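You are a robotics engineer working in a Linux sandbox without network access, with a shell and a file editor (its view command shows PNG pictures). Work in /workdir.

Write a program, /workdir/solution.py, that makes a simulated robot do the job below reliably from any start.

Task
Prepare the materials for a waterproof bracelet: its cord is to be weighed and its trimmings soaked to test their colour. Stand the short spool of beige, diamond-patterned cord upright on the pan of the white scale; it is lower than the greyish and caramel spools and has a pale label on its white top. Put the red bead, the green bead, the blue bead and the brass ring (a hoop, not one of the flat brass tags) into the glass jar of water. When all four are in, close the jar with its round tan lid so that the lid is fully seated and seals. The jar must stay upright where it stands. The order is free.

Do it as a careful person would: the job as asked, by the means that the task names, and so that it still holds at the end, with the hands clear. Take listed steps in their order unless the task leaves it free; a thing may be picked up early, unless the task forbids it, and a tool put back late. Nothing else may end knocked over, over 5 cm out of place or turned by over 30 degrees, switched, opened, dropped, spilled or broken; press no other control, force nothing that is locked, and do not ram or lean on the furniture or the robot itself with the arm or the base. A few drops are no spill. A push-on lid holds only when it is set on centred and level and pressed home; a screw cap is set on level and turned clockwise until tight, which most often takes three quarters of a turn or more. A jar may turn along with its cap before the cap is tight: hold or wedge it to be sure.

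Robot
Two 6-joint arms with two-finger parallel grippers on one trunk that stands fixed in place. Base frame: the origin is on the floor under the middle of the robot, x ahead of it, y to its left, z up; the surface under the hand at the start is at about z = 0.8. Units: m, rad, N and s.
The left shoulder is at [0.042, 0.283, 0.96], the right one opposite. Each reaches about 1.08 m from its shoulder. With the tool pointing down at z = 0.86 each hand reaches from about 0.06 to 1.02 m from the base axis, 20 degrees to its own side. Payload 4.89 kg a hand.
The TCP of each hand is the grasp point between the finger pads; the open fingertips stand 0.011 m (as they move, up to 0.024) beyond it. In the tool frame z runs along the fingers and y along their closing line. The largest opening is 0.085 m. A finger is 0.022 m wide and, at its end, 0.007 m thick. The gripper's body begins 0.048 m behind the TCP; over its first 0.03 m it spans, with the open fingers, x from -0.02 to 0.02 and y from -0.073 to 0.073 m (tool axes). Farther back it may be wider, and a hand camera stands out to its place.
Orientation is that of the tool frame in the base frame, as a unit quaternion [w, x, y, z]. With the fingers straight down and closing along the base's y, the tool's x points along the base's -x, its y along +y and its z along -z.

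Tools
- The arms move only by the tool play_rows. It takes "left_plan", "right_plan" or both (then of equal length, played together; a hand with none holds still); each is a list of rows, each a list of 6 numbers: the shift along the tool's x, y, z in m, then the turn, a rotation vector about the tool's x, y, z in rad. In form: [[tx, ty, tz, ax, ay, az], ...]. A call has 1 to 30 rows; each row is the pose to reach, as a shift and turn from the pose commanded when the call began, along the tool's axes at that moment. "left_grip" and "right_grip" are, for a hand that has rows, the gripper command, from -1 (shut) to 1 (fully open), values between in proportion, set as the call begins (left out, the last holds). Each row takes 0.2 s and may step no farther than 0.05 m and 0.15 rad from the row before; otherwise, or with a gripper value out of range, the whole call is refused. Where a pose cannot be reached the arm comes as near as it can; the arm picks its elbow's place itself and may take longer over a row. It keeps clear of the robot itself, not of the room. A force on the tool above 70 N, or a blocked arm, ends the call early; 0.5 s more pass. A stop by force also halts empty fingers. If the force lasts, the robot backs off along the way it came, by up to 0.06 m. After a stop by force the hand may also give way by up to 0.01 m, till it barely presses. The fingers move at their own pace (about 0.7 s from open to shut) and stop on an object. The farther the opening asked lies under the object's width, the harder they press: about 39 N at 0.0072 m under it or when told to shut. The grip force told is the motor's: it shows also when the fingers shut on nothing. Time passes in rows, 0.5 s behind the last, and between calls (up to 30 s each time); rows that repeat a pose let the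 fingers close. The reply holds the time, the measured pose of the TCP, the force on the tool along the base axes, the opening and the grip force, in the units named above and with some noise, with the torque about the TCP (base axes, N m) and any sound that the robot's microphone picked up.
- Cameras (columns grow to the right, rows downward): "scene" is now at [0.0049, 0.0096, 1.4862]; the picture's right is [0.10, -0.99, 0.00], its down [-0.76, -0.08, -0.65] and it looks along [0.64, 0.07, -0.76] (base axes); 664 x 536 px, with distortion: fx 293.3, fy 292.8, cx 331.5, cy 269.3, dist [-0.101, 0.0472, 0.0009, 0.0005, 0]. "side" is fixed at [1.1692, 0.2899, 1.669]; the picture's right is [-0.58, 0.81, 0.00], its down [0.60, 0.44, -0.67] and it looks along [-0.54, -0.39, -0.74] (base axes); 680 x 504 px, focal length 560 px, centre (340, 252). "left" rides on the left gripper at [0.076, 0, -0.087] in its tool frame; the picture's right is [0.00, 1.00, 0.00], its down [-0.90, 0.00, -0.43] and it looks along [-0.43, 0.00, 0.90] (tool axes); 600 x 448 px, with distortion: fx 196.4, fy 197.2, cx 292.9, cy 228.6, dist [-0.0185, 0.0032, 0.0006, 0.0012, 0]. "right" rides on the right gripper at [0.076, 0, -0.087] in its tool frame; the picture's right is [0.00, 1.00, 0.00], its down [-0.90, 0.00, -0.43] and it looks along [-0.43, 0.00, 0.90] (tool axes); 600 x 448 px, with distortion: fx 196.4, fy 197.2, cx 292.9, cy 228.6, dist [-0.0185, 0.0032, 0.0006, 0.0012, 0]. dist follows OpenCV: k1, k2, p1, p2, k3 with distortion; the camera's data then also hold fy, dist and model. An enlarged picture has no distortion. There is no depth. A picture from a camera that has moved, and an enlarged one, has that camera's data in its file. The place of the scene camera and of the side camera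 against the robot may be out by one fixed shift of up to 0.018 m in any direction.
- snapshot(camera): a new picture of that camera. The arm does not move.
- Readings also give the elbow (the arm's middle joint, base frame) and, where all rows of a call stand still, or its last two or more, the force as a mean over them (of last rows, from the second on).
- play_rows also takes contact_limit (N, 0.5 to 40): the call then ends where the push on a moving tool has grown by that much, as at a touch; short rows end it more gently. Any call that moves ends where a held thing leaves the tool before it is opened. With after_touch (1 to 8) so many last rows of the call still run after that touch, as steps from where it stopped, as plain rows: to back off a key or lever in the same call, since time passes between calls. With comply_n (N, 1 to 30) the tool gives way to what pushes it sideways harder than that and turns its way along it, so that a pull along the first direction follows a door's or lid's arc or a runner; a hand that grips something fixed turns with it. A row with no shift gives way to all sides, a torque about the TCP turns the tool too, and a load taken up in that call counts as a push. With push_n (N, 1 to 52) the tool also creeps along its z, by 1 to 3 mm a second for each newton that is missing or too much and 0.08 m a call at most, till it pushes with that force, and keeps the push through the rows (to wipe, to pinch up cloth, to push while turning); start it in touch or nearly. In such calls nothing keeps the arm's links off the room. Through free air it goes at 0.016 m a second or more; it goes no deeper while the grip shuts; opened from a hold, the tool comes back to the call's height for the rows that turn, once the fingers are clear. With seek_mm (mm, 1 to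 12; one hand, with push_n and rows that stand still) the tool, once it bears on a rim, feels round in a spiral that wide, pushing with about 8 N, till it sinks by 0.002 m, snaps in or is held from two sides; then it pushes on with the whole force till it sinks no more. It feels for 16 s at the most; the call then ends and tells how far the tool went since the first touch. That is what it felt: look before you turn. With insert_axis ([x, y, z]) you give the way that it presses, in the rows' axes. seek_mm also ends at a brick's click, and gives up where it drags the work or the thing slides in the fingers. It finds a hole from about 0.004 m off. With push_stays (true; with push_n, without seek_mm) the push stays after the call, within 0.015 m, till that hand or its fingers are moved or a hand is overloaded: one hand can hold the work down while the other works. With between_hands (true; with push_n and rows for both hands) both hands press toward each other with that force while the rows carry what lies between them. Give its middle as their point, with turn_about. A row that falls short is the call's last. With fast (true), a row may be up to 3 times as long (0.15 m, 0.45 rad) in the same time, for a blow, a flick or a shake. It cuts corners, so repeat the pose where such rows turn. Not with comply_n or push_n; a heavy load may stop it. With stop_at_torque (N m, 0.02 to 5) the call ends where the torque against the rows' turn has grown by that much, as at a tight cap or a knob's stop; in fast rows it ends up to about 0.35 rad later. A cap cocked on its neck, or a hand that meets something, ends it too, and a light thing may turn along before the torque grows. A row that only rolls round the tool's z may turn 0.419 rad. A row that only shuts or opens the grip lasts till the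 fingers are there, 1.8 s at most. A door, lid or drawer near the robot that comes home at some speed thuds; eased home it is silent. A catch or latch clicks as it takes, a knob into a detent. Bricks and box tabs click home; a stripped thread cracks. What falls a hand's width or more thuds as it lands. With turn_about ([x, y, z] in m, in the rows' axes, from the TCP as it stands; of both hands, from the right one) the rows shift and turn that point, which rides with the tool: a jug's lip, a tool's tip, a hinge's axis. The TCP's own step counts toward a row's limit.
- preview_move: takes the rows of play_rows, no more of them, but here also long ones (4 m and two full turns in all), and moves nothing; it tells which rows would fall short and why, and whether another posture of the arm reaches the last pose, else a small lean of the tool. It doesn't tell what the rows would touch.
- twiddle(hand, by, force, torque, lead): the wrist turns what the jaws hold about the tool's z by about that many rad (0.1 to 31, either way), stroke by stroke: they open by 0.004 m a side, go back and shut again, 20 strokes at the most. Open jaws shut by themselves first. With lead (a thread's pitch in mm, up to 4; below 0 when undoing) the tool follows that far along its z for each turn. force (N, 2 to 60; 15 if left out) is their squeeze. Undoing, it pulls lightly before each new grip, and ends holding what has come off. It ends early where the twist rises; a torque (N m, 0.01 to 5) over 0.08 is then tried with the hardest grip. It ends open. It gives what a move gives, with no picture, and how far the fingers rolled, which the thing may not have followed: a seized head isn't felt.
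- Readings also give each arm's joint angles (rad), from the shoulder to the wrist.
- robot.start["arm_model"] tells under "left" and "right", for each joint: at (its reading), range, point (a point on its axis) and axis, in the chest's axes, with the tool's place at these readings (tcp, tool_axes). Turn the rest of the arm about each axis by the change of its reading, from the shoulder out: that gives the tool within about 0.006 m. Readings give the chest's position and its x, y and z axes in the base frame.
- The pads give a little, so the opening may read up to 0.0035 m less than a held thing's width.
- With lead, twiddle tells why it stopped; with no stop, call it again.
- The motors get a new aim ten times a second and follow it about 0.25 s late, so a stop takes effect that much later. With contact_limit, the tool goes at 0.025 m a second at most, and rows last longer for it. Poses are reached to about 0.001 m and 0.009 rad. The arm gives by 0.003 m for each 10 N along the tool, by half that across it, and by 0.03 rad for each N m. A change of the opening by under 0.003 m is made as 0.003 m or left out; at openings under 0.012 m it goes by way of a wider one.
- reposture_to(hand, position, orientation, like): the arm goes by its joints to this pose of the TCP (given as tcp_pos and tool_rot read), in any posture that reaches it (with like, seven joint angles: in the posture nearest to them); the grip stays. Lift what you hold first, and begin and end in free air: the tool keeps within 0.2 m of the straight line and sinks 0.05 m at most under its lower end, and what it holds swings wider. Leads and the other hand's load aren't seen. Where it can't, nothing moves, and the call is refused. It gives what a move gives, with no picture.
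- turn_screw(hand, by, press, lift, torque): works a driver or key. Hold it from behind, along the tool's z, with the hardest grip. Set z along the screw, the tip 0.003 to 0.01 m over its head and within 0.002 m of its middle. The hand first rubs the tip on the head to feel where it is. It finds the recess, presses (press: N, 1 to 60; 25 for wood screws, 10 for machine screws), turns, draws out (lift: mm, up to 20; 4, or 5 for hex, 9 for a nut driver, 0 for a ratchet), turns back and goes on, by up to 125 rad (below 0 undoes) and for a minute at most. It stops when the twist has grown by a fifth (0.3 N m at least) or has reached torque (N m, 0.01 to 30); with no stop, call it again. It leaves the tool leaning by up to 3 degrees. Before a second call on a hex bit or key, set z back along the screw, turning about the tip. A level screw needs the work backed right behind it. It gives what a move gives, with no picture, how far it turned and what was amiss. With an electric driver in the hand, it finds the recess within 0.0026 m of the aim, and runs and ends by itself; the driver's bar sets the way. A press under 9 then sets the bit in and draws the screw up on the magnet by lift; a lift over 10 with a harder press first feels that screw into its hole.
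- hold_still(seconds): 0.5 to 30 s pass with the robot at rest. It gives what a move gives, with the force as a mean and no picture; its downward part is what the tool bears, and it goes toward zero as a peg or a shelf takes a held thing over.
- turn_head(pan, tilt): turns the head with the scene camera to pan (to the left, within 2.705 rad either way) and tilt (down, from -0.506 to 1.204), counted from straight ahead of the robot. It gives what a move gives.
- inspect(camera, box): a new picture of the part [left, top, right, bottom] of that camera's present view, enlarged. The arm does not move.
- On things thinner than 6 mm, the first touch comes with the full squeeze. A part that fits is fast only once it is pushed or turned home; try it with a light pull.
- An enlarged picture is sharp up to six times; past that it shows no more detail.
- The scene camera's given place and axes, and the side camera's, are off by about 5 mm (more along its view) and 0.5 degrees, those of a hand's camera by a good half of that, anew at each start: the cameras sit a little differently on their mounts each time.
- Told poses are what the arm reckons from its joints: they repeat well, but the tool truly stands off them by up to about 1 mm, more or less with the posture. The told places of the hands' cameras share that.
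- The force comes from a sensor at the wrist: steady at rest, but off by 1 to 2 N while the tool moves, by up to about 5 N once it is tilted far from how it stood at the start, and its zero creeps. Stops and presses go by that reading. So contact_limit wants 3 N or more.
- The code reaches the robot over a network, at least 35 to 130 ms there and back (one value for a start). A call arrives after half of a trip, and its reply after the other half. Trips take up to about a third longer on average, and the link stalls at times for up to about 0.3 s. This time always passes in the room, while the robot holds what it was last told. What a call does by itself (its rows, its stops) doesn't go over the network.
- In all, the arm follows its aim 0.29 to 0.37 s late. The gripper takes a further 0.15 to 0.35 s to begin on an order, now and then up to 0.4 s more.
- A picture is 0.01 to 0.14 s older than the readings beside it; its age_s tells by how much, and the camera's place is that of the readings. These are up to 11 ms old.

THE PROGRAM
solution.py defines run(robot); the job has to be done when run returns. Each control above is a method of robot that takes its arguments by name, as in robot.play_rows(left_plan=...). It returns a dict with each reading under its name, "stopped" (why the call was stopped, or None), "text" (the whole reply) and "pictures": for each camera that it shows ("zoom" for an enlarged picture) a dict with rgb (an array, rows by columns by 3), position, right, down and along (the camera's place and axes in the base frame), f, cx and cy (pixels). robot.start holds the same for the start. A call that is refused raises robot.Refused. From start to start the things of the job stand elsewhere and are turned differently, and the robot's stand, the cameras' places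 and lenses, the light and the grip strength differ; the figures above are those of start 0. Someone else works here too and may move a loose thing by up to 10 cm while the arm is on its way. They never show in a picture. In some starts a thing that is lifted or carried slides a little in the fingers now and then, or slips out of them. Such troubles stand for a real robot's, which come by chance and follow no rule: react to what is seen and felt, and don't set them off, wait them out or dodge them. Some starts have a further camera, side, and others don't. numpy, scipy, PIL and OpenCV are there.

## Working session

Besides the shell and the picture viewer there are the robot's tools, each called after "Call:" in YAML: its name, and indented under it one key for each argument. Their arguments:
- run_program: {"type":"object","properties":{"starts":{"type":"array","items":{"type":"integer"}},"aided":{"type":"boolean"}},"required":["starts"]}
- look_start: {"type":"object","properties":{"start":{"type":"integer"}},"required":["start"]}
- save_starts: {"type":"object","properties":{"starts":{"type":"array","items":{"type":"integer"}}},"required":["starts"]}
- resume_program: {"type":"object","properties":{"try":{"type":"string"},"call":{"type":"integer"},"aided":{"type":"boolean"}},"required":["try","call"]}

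Start 0 reads:
time: 0.0
left_tcp_pos: [0.5128, 0.2259, 1.1656]
left_tool_rot: [0.0, 0.0, 1.0, 0.0]
left_force: [0.0, 0.0, 0.0]
left_moment: [0.0, 0.0, 0.0]
left_grip_width: 0.0853
left_gripper_force: 0.0
left_joint angles: [0.129, -0.04, 0.0, 1.553, 1.511, 1.571, 0.129]
left_elbow: [0.042, 0.4148, 1.3849]
right_tcp_pos: [0.498, -0.2561, 1.2124]
right_tool_rot: [0.001, 0.0, 1.0, 0.0]
right_force: [0.0, 0.0, 0.0]
right_moment: [0.0, 0.0, 0.0]
right_grip_width: 0.0853
right_gripper_force: 0.0
right_joint angles: [0.068, -0.089, 0.0, 1.477, 1.389, 1.571, 0.068]
right_elbow: [0.0218, -0.4161, 1.383]
chest position: [-0.0, 0.0, 0.96]
chest axes: [[1.0, -0.0002, 0.0], [0.0002, 1.0, 0.0], [0.0, 0.0, 1.0]]
head pan, tilt: [0.105, 0.866]
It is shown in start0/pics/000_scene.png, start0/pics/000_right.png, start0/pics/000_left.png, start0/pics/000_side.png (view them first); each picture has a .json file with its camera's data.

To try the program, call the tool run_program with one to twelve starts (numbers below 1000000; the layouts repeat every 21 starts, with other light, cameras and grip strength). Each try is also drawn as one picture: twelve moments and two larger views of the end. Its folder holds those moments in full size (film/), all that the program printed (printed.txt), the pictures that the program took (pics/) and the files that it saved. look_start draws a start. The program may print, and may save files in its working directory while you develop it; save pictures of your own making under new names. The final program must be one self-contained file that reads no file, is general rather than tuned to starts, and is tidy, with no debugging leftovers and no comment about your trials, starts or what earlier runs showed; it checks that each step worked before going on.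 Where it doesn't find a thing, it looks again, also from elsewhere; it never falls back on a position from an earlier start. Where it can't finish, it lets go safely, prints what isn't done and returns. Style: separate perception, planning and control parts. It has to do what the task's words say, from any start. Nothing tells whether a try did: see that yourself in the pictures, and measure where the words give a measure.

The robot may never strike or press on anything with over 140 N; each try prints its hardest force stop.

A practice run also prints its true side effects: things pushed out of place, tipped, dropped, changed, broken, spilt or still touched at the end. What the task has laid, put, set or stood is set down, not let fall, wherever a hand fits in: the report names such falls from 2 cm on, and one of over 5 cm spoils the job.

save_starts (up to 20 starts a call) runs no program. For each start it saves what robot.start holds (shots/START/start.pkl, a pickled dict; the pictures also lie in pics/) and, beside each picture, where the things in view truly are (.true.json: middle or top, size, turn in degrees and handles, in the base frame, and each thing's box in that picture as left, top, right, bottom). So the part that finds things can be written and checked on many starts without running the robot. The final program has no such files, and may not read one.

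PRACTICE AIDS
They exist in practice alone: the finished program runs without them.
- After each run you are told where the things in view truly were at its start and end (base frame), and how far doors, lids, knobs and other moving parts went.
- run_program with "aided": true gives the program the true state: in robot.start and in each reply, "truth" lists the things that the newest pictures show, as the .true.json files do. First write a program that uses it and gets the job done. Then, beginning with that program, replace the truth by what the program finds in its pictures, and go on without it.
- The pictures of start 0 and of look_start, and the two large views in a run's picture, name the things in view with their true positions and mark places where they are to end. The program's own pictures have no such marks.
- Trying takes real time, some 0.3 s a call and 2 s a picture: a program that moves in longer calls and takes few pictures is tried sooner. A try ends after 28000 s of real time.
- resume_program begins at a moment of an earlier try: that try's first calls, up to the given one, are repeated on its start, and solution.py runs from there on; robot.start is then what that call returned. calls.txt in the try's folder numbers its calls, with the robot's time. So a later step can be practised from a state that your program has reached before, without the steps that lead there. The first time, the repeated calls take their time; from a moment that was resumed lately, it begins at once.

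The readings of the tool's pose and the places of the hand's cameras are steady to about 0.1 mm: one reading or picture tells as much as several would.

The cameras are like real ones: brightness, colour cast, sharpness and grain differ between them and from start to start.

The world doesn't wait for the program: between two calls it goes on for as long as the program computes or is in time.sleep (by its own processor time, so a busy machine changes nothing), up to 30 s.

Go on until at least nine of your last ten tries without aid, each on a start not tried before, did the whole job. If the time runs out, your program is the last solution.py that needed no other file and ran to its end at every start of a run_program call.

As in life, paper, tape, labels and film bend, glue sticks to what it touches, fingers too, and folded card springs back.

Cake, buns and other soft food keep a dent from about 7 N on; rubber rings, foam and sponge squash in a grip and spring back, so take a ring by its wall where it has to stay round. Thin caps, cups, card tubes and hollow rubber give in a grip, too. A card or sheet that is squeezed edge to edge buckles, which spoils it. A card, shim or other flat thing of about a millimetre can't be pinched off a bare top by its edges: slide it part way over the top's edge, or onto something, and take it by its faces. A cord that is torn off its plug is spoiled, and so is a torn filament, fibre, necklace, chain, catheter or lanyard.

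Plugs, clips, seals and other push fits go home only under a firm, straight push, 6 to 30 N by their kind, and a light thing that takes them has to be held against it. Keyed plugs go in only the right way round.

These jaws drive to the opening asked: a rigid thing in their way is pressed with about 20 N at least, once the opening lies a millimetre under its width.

```bash
cd /workdir; ls -laR . | head -50; nproc; free -g; python3 -c "import cv2, scipy, numpy; print(cv2.__version__, scipy.__version__, numpy.__version__)"; python3 --version; pip list 2>/dev/null
```

```text
.:
total 16
drwxr-xr-x  4 agent agent 4096 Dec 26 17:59 .
drwxr-xr-x 22 root  root  4096 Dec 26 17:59 ..
drwxr-xr-x  2 agent agent 4096 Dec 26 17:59 pics
drwxr-xr-x  3 agent agent 4096 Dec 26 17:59 start0

./pics:
total 8
drwxr-xr-x 2 agent agent 4096 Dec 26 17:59 .
drwxr-xr-x 4 agent agent 4096 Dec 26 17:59 ..

./start0:
total 12
drwxr-xr-x 3 agent agent 4096 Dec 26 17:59 .
drwxr-xr-x 4 agent agent 4096 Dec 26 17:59 ..
drwxr-xr-x 2 agent agent 4096 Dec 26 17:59 pics

./start0/pics:
total 1884
drwxr-xr-x 2 agent agent   4096 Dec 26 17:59 .
drwxr-xr-x 3 agent agent   4096 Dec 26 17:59 ..
-rw-r--r-- 1 agent agent    275 Jan  1  1970 000_left.json
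-rw-r--r-- 1 agent agent 390103 Jan  1  1970 000_left.png
-rw-r--r-- 1 agent agent    272 Jan  1  1970 000_right.json
-rw-r--r-- 1 agent agent 373472 Jan  1  1970 000_right.png
-rw-r--r-- 1 agent agent    274 Jan  1  1970 000_scene.json
-rw-r--r-- 1 agent agent 519465 Jan  1  1970 000_scene.png
-rw-r--r-- 1 agent agent    196 Jan  1  1970 000_side.json
-rw-r--r-- 1 agent agent 611200 Jan  1  1970 000_side.png
2
               total        used        free      shared  buff/cache   available
Mem:               3           0           3           0           0           3
Swap:              0           0           0
4.12.0 1.16.1 2.3.5
Python 3.13.15
```

View /workdir/start0/pics/000_scene.png

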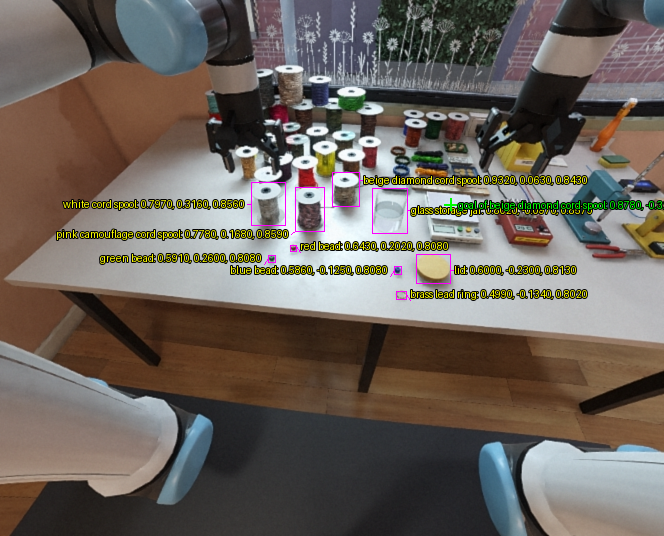

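View /workdir/start0/pics/000_right.png

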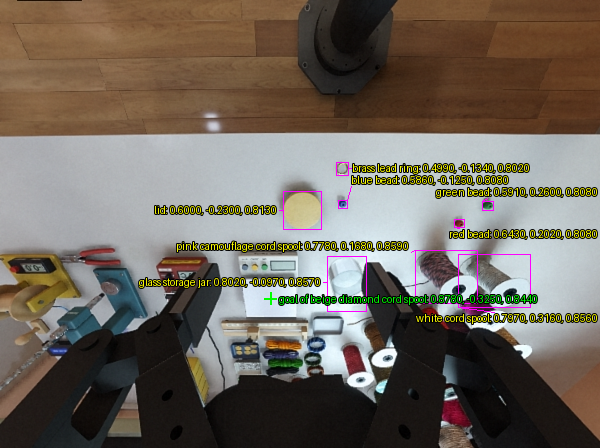

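View /workdir/start0/pics/000_left.png

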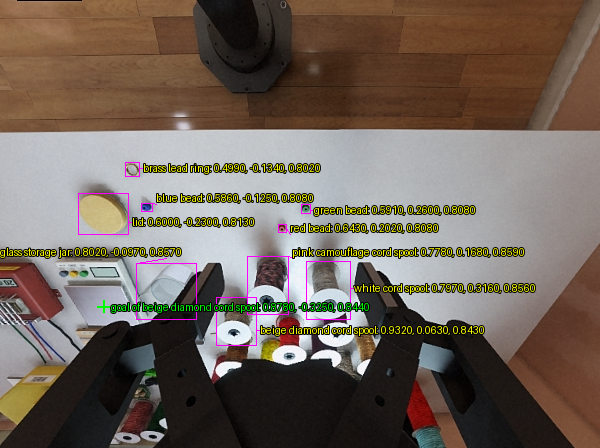

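View /workdir/start0/pics/000_side.png

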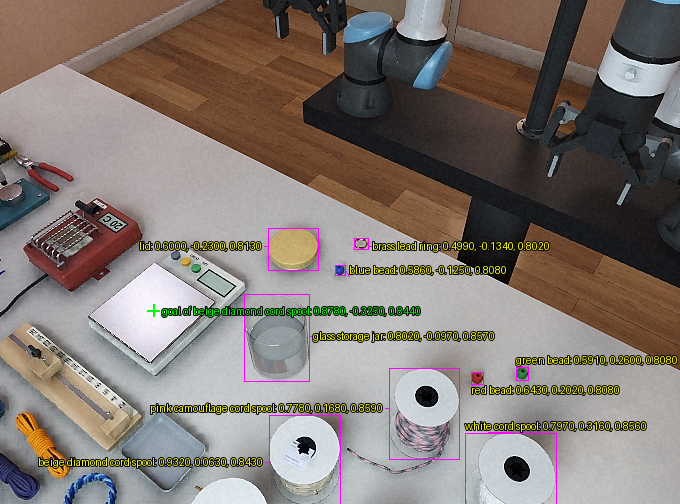

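Call:
save_starts:
  starts: [0,1,2,3,4,5,6,7,8,9,10,11,12,13,14,15,16,17,18,19]

```text
shots/0: start.pkl, pics/000_scene.true.json, pics/000_right.true.json, pics/000_left.true.json, pics/000_side.true.json
shots/1: start.pkl, pics/000_scene.true.json, pics/000_right.true.json, pics/000_left.true.json, pics/000_side.true.json
shots/2: start.pkl, pics/000_scene.true.json, pics/000_right.true.json, pics/000_left.true.json, pics/000_side.true.json
shots/3: start.pkl, pics/000_scene.true.json, pics/000_right.true.json, pics/000_left.true.json, pics/000_side.true.json
shots/4: start.pkl, pics/000_scene.true.json, pics/000_right.true.json, pics/000_left.true.json, pics/000_side.true.json
shots/5: start.pkl, pics/000_scene.true.json, pics/000_right.true.json, pics/000_left.true.json, pics/000_side.true.json
shots/6: start.pkl, pics/000_scene.true.json, pics/000_right.true.json, pics/000_left.true.json, pics/000_side.true.json
shots/7: start.pkl, pics/000_scene.true.json, pics/000_right.true.json, pics/000_left.true.json, pics/000_side.true.json
shots/8: start.pkl, pics/000_scene.true.json, pics/000_right.true.json, pics/000_left.true.json, pics/000_side.true.json
shots/9: start.pkl, pics/000_scene.true.json, pics/000_right.true.json, pics/000_left.true.json, pics/000_side.true.json
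shots/10: start.pkl, pics/000_scene.true.json, pics/000_right.true.json, pics/000_left.true.json, pics/000_side.true.json
shots/11: start.pkl, pics/000_scene.true.json, pics/000_right.true.json, pics/000_left.true.json, pics/000_side.true.json
shots/12: start.pkl, pics/000_scene.true.json, pics/000_right.true.json, pics/000_left.true.json, pics/000_side.true.json
shots/13: start.pkl, pics/000_scene.true.json, pics/000_right.true.json, pics/000_left.true.json, pics/000_side.true.json
shots/14: start.pkl, pics/000_scene.true.json, pics/000_right.true.json, pics/000_left.true.json, pics/000_side.true.json
shots/15: start.pkl, pics/000_scene.true.json, pics/000_right.true.json, pics/000_left.true.json, pics/000_side.true.json
shots/16: start.pkl, pics/000_scene.true.json, pics/000_right.true.json, pics/000_left.true.json, pics/000_side.true.json
shots/17: start.pkl, pics/000_scene.true.json, pics/000_right.true.json, pics/000_left.true.json, pics/000_side.true.json
shots/18: start.pkl, pics/000_scene.true.json, pics/000_right.true.json, pics/000_left.true.json, pics/000_side.true.json
shots/19: start.pkl, pics/000_scene.true.json, pics/000_right.true.json, pics/000_left.true.json, pics/000_side.true.json
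```

```bash
cd /workdir; cat start0/pics/*.json; ls -R shots | head -40
```

```text
{"position": [0.4368, 0.2265, 1.2527], "right": [0.0009, 1.0, -0.0011], "down": [0.9031, -0.0004, 0.4294], "along": [0.4294, -0.0014, -0.9031], "f": 196.4, "cx": 292.9, "cy": 228.6, "fy": 197.2, "dist": [-0.0185, 0.0032, 0.0006, 0.0012, 0], "model": "radial", "age_s": 0.041}{"position": [0.4207, -0.2559, 1.2986], "right": [-0.0, 1.0, -0.0011], "down": [0.9022, 0.0005, 0.4313], "along": [0.4313, -0.001, -0.9022], "f": 196.4, "cx": 292.9, "cy": 228.6, "fy": 197.2, "dist": [-0.0185, 0.0032, 0.0006, 0.0012, 0], "model": "radial", "age_s": 0.019}{"position": [0.0049, 0.0096, 1.4862], "right": [0.1049, -0.9945, 0.0], "down": [-0.7575, -0.0799, -0.6479], "along": [0.6443, 0.068, -0.7617], "f": 293.3, "cx": 331.5, "cy": 269.3, "fy": 292.8, "dist": [-0.101, 0.0472, 0.0009, 0.0005, 0], "model": "radial", "age_s": 0.015}{"position": [1.1692, 0.2899, 1.669], "right": [-0.584, 0.8117, 0.0], "down": [0.6047, 0.4351, -0.6671], "along": [-0.5415, -0.3896, -0.7449], "f": 559.5, "cx": 340.0, "cy": 252.0, "age_s": 0.023}shots:
0
1
10
11
12
13
14
15
16
17
18
19
2
3
4
5
6
7
8
9

shots/0:
pics
start.pkl

shots/0/pics:
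000_left.json
000_left.png
000_left.true.json
000_right.json
000_right.png
000_right.true.json
000_scene.json
000_scene.png
000_scene.true.json
000_side.json
000_side.png
000_side.true.json
```

```bash
cd /workdir; cat shots/0/pics/000_scene.true.json; echo; python3 -c "
import pickle
d=pickle.load(open('shots/0/start.pkl','rb'))
for k,v in d.items():
    if k=='pictures':
        for c,p in v.items(): print(c,{a:(b if a!='rgb' else b.shape) for a,b in p.items()})
    else: print(k,':',v)
"
```

```text
{"time_s": 0.0, "things": [{"name": "beige diamond cord spool", "centre": [0.932, 0.063, 0.843], "size": [0.099, 0.099, 0.087], "yaw": 60.0, "tilt": 0, "foot_top_z": [0.8, 0.887], "box": [332, 172, 359, 206]}, {"name": "scale pan", "top": [0.878, -0.325, 0.844], "size": [0.156, 0.148], "yaw": -90.0}, {"name": "red bead", "centre": [0.643, 0.202, 0.808], "size": [0.02, 0.02, 0.016], "yaw": 12.0, "tilt": 0, "foot_top_z": [0.8, 0.816], "box": [290, 245, 296, 251]}, {"name": "glass storage jar", "centre": [0.802, -0.097, 0.857], "size": [0.1, 0.1, 0.114], "yaw": -65.0, "tilt": 0, "foot_top_z": [0.8, 0.914], "box": [372, 188, 407, 233]}, {"name": "green bead", "centre": [0.591, 0.26, 0.808], "size": [0.02, 0.02, 0.016], "yaw": -47.0, "tilt": 0, "foot_top_z": [0.8, 0.816], "box": [268, 255, 275, 262]}, {"name": "blue bead", "centre": [0.586, -0.125, 0.808], "size": [0.02, 0.02, 0.016], "yaw": -160.0, "tilt": 0, "foot_top_z": [0.8, 0.816], "box": [394, 266, 401, 274]}, {"name": "brass lead ring", "centre": [0.499, -0.134, 0.802], "size": [0.032, 0.032, 0.006], "yaw": 22.0, "tilt": 0, "foot_top_z": [0.799, 0.805], "box": [396, 291, 406, 299]}, {"name": "pink camouflage cord spool", "centre": [0.778, 0.168, 0.859], "size": [0.092, 0.091, 0.118], "yaw": -63.0, "tilt": 0, "foot_top_z":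 [0.8, 0.918], "box": [295, 187, 324, 231]}, {"name": "lid", "centre": [0.6, -0.23, 0.813], "size": [0.1, 0.1, 0.025], "yaw": -90.0, "tilt": 0, "foot_top_z": [0.8, 0.825], "box": [416, 254, 450, 283]}, {"name": "white cord spool", "centre": [0.797, 0.316, 0.856], "size": [0.1, 0.099, 0.112], "yaw": -90.0, "tilt": 0, "foot_top_z": [0.8, 0.912], "box": [251, 182, 285, 225]}]}
stopped : None
text : time: 0.0
left_tcp_pos: [0.5128, 0.2259, 1.1656]
left_tool_rot: [0.0, 0.0, 1.0, 0.0]
left_force: [0.0, 0.0, 0.0]
left_moment: [0.0, 0.0, 0.0]
left_grip_width: 0.0853
left_gripper_force: 0.0
left_joint angles: [0.129, -0.04, 0.0, 1.553, 1.511, 1.571, 0.129]
left_elbow: [0.042, 0.4148, 1.3849]
right_tcp_pos: [0.498, -0.2561, 1.2124]
right_tool_rot: [0.001, 0.0, 1.0, 0.0]
right_force: [0.0, 0.0, 0.0]
right_moment: [0.0, 0.0, 0.0]
right_grip_width: 0.0853
right_gripper_force: 0.0
right_joint angles: [0.068, -0.089, 0.0, 1.477, 1.389, 1.571, 0.068]
right_elbow: [0.0218, -0.4161, 1.383]
chest position: [-0.0, 0.0, 0.96]
chest axes: [[1.0, -0.0002, 0.0], [0.0002, 1.0, 0.0], [0.0, 0.0, 1.0]]
head pan, tilt: [0.105, 0.866]
time : 0.0
left_tcp_pos : [0.5128, 0.2259, 1.1656]
left_tool_rot : [0.0, 0.0, 1.0, 0.0]
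left_force : [0.0, 0.0, 0.0]
left_moment : [0.0, 0.0, 0.0]
left_grip_width : 0.0853
left_gripper_force : 0.0
left_joint angles : [0.129, -0.04, 0.0, 1.553, 1.511, 1.571, 0.129]
left_elbow : [0.042, 0.4148, 1.3849]
right_tcp_pos : [0.498, -0.2561, 1.2124]
right_tool_rot : [0.001, 0.0, 1.0, 0.0]
right_force : [0.0, 0.0, 0.0]
right_moment : [0.0, 0.0, 0.0]
right_grip_width : 0.0853
right_gripper_force : 0.0
right_joint angles : [0.068, -0.089, 0.0, 1.477, 1.389, 1.571, 0.068]
right_elbow : [0.0218, -0.4161, 1.383]
chest position : [-0.0, 0.0, 0.96]
chest axes : [[1.0, -0.0002, 0.0], [0.0002, 1.0, 0.0], [0.0, 0.0, 1.0]]
head pan, tilt : [0.105, 0.866]
scene {'position': array([0.0049, 0.0096, 1.4862]), 'right': array([ 0.1049, -0.9945,  0.    ]), 'down': array([-0.7575, -0.0799, -0.6479]), 'along': array([ 0.6443,  0.068 , -0.7617]), 'f': 293.3, 'cx': 331.5, 'cy': 269.3, 'fy': 292.8, 'dist': array([-0.101 ,  0.0472,  0.0009,  0.0005,  0.    ]), 'model': 'radial', 'age_s': 0.015, 'rgb': (536, 664, 3)}
right {'position': array([ 0.4207, -0.2559,  1.2986]), 'right': array([-0.    ,  1.    , -0.0011]), 'down': array([9.022e-01, 5.000e-04, 4.313e-01]), 'along': array([ 0.4313, -0.001 , -0.9022]), 'f': 196.4, 'cx': 292.9, 'cy': 228.6, 'fy': 197.2, 'dist': array([-0.0185,  0.0032,  0.0006,  0.0012,  0.    ]), 'model': 'radial', 'age_s': 0.019, 'rgb': (448, 600, 3)}
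left {'position': array([0.4368, 0.2265, 1.2527]), 'right': array([ 9.0e-04,  1.0e+00, -1.1e-03]), 'down': array([ 9.031e-01, -4.000e-04,  4.294e-01]), 'along': array([ 0.4294, -0.0014, -0.9031]), 'f': 196.4, 'cx': 292.9, 'cy': 228.6, 'fy': 197.2, 'dist': array([-0.0185,  0.0032,  0.0006,  0.0012,  0.    ]), 'model': 'radial', 'age_s': 0.041, 'rgb': (448, 600, 3)}
side {'position': array([1.1692, 0.2899, 1.669 ]), 'right': array([-0.584 ,  0.8117,  0.    ]), 'down': array([ 0.6047,  0.4351, -0.6671]), 'along': array([-0.5415, -0.3896, -0.7449]), 'f': 559.5, 'cx': 340.0, 'cy': 252.0, 'age_s': 0.023, 'rgb': (504, 680, 3)}
arm_model : {'left': {'at': [0.12915, -0.04084, 0.0, 1.55282, 1.51163, 1.5708, 0.12881], 'range': [[-2.96706, 2.96706], [-1.65806, 1.95477], [0.0, 0.0], [0.03491, 2.86234], [-1.15192, 4.76475], [-2.96706, 2.96706], [-3.05433, 3.05433]], 'point': [[0.06, 0.42, 0.0], [0.0422, 0.2831, 0.0], [0.0422, 0.2831, 0.0], [0.0419, 0.4153, 0.4246], [0.43, 0.3649, 0.4477], [0.4136, 0.239, 0.4477], [0.5128, 0.2261, 0.3476]], 'axis': [[0.0, 0.0, -1.0], [0.1287, 0.9917, 0.0], [0.0, 0.0, 0.0], [0.1287, 0.9917, 0.0], [-0.1287, -0.9917, 0.0], [0.9917, -0.1287, -0.0003], [0.0003, -0.0001, 1.0]], 'slides': [False, False, False, False, False, False, False], 'tcp': [0.5127, 0.2261, 0.2056], 'tool_axes': [[-1.0, 0.0003, 0.0003], [0.0003, 1.0, 0.0001], [-0.0003, 0.0001, -1.0]]}, 'right': {'at': [0.06824, -0.08831, 0.0, 1.47707, 1.38998, 1.5708, 0.06754], 'range': [[-2.96706, 2.96706], [-1.65806, 1.95477], [0.0, 0.0], [0.03491, 2.86234], [-1.15192, 4.76475], [-2.96706, 2.96706], [-3.05433, 3.05433]], 'point': [[0.06, -0.42, 0.0], [0.0506, -0.2823, 0.0], [0.0506, -0.2823, 0.0], [0.0221, -0.4156, 0.4233], [0.4067, -0.3893, 0.4943], [0.3981, -0.2626, 0.4943], [0.498, -0.2558, 0.3944]],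 'axis': [[0.0, 0.0, 1.0], [-0.0682, 0.9977, 0.0], [0.0, 0.0, 0.0], [-0.0682, 0.9977, 0.0], [0.0682, -0.9977, 0.0], [-0.9977, -0.0682, -0.0012], [0.0012, 0.0001, -1.0]], 'slides': [False, False, False, False, False, False, False], 'tcp': [0.4981, -0.2558, 0.2524], 'tool_axes': [[-1.0, -0.0006, -0.0012], [-0.0006, 1.0, 0.0001], [0.0012, 0.0001, -1.0]]}}
```

Call:
save_starts:
  starts: [20,21,22,23,24,25,26,27,28,29,30,31,32,33,34,35,36,37,38,39]

```text
shots/20: start.pkl, pics/000_scene.true.json, pics/000_right.true.json, pics/000_left.true.json, pics/000_side.true.json
shots/21: start.pkl, pics/000_scene.true.json, pics/000_right.true.json, pics/000_left.true.json, pics/000_side.true.json
shots/22: start.pkl, pics/000_scene.true.json, pics/000_right.true.json, pics/000_left.true.json, pics/000_side.true.json
shots/23: start.pkl, pics/000_scene.true.json, pics/000_right.true.json, pics/000_left.true.json, pics/000_side.true.json
shots/24: start.pkl, pics/000_scene.true.json, pics/000_right.true.json, pics/000_left.true.json, pics/000_side.true.json
shots/25: start.pkl, pics/000_scene.true.json, pics/000_right.true.json, pics/000_left.true.json, pics/000_side.true.json
shots/26: start.pkl, pics/000_scene.true.json, pics/000_right.true.json, pics/000_left.true.json, pics/000_side.true.json
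shots/27: start.pkl, pics/000_scene.true.json, pics/000_right.true.json, pics/000_left.true.json, pics/000_side.true.json
shots/28: start.pkl, pics/000_scene.true.json, pics/000_right.true.json, pics/000_left.true.json, pics/000_side.true.json
shots/29: start.pkl, pics/000_scene.true.json, pics/000_right.true.json, pics/000_left.true.json, pics/000_side.true.json
shots/30: start.pkl, pics/000_scene.true.json, pics/000_right.true.json, pics/000_left.true.json, pics/000_side.true.json
shots/31: start.pkl, pics/000_scene.true.json, pics/000_right.true.json, pics/000_left.true.json, pics/000_side.true.json
shots/32: start.pkl, pics/000_scene.true.json, pics/000_right.true.json, pics/000_left.true.json, pics/000_side.true.json
shots/33: start.pkl, pics/000_scene.true.json, pics/000_right.true.json, pics/000_left.true.json, pics/000_side.true.json
shots/34: start.pkl, pics/000_scene.true.json, pics/000_right.true.json, pics/000_left.true.json, pics/000_side.true.json
shots/35: start.pkl, pics/000_scene.true.json, pics/000_right.true.json, pics/000_left.true.json, pics/000_side.true.json
shots/36: start.pkl, pics/000_scene.true.json, pics/000_right.true.json, pics/000_left.true.json, pics/000_side.true.json
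shots/37: start.pkl, pics/000_scene.true.json, pics/000_right.true.json, pics/000_left.true.json, pics/000_side.true.json
shots/38: start.pkl, pics/000_scene.true.json, pics/000_right.true.json, pics/000_left.true.json, pics/000_side.true.json
shots/39: start.pkl, pics/000_scene.true.json, pics/000_right.true.json, pics/000_left.true.json, pics/000_side.true.json
```

```bash
cd /workdir; mkdir -p dev; cat > dev/common.py <<'E'
import pickle, json, glob, os, numpy as np, cv2
def load(s):
    d=pickle.load(open(f'/workdir/shots/{s}/start.pkl','rb'))
    T={}
    for f in glob.glob(f'/workdir/shots/{s}/pics/*.true.json'):
        for t in json.load(open(f))['things']:
            T[t['name']]=t
    return d,T
E
python3 -c "
import sys; sys.path.insert(0,'dev')
from common import *
for s in range(40):
    d,T=load(s)
    print(s, list(d['pictures']), d['left_tcp_pos'], d['right_tcp_pos'], d['head pan, tilt'], d['chest position'])
    for n,t in sorted(T.items()):
        print('    ',n, t.get('centre',t.get('top')), t['size'], t['yaw'], t.get('tilt'), t.get('foot_top_z'))
" | head -330
```

```text
0 ['scene', 'right', 'left', 'side'] [0.5128, 0.2259, 1.1656] [0.498, -0.2561, 1.2124] [0.105, 0.866] [-0.0, 0.0, 0.96]
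     beige diamond cord spool [0.932, 0.063, 0.843] [0.099, 0.099, 0.087] 60.0 0 [0.8, 0.887]
     blue bead [0.586, -0.125, 0.808] [0.02, 0.02, 0.016] -160.0 0 [0.8, 0.816]
     brass lead ring [0.499, -0.134, 0.802] [0.032, 0.032, 0.006] 22.0 0 [0.799, 0.805]
     glass storage jar [0.802, -0.097, 0.857] [0.1, 0.1, 0.114] -65.0 0 [0.8, 0.914]
     green bead [0.591, 0.26, 0.808] [0.02, 0.02, 0.016] -47.0 0 [0.8, 0.816]
     lid [0.6, -0.23, 0.813] [0.1, 0.1, 0.025] -90.0 0 [0.8, 0.825]
     pink camouflage cord spool [0.778, 0.168, 0.859] [0.092, 0.091, 0.118] -63.0 0 [0.8, 0.918]
     red bead [0.643, 0.202, 0.808] [0.02, 0.02, 0.016] 12.0 0 [0.8, 0.816]
     scale pan [0.878, -0.325, 0.844] [0.156, 0.148] -90.0 None None
     white cord spool [0.797, 0.316, 0.856] [0.1, 0.099, 0.112] -90.0 0 [0.8, 0.912]
1 ['scene', 'right', 'left', 'side'] [0.4426, 0.1696, 1.2122] [0.5052, -0.243, 1.2144] [0.035, 0.648] [0.0001, 0.0001, 0.9601]
     beige diamond cord spool [0.871, 0.109, 0.843] [0.099, 0.099, 0.087] -81.0 0 [0.8, 0.887]
     blue bead [0.648, -0.098, 0.808] [0.02, 0.02, 0.016] 30.0 0 [0.8, 0.816]
     brass lead ring [0.518, -0.025, 0.802] [0.032, 0.032, 0.006] -149.0 0 [0.799, 0.805]
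     glass storage jar [0.834, -0.045, 0.857] [0.1, 0.1, 0.114] -12.0 0 [0.8, 0.914]
     green bead [0.671, 0.417, 0.808] [0.02, 0.02, 0.016] 148.0 0 [0.8, 0.816]
     lid [0.55, -0.23, 0.813] [0.1, 0.1, 0.025] -90.0 0 [0.8, 0.825]
     red bead [0.451, 0.333, 0.808] [0.02, 0.02, 0.016] -95.0 0 [0.8, 0.816]
     scale pan [0.828, -0.325, 0.844] [0.156, 0.148] -90.0 None NoneTraceback (most recent call last):
  File "<string>", line 8, in <module>
    print('    ',n, t.get('centre',t.get('top')), t['size'], t['yaw'], t.get('tilt'), t.get('foot_top_z'))
                                                  ~^^^^^^^^
KeyError: 'size'
```

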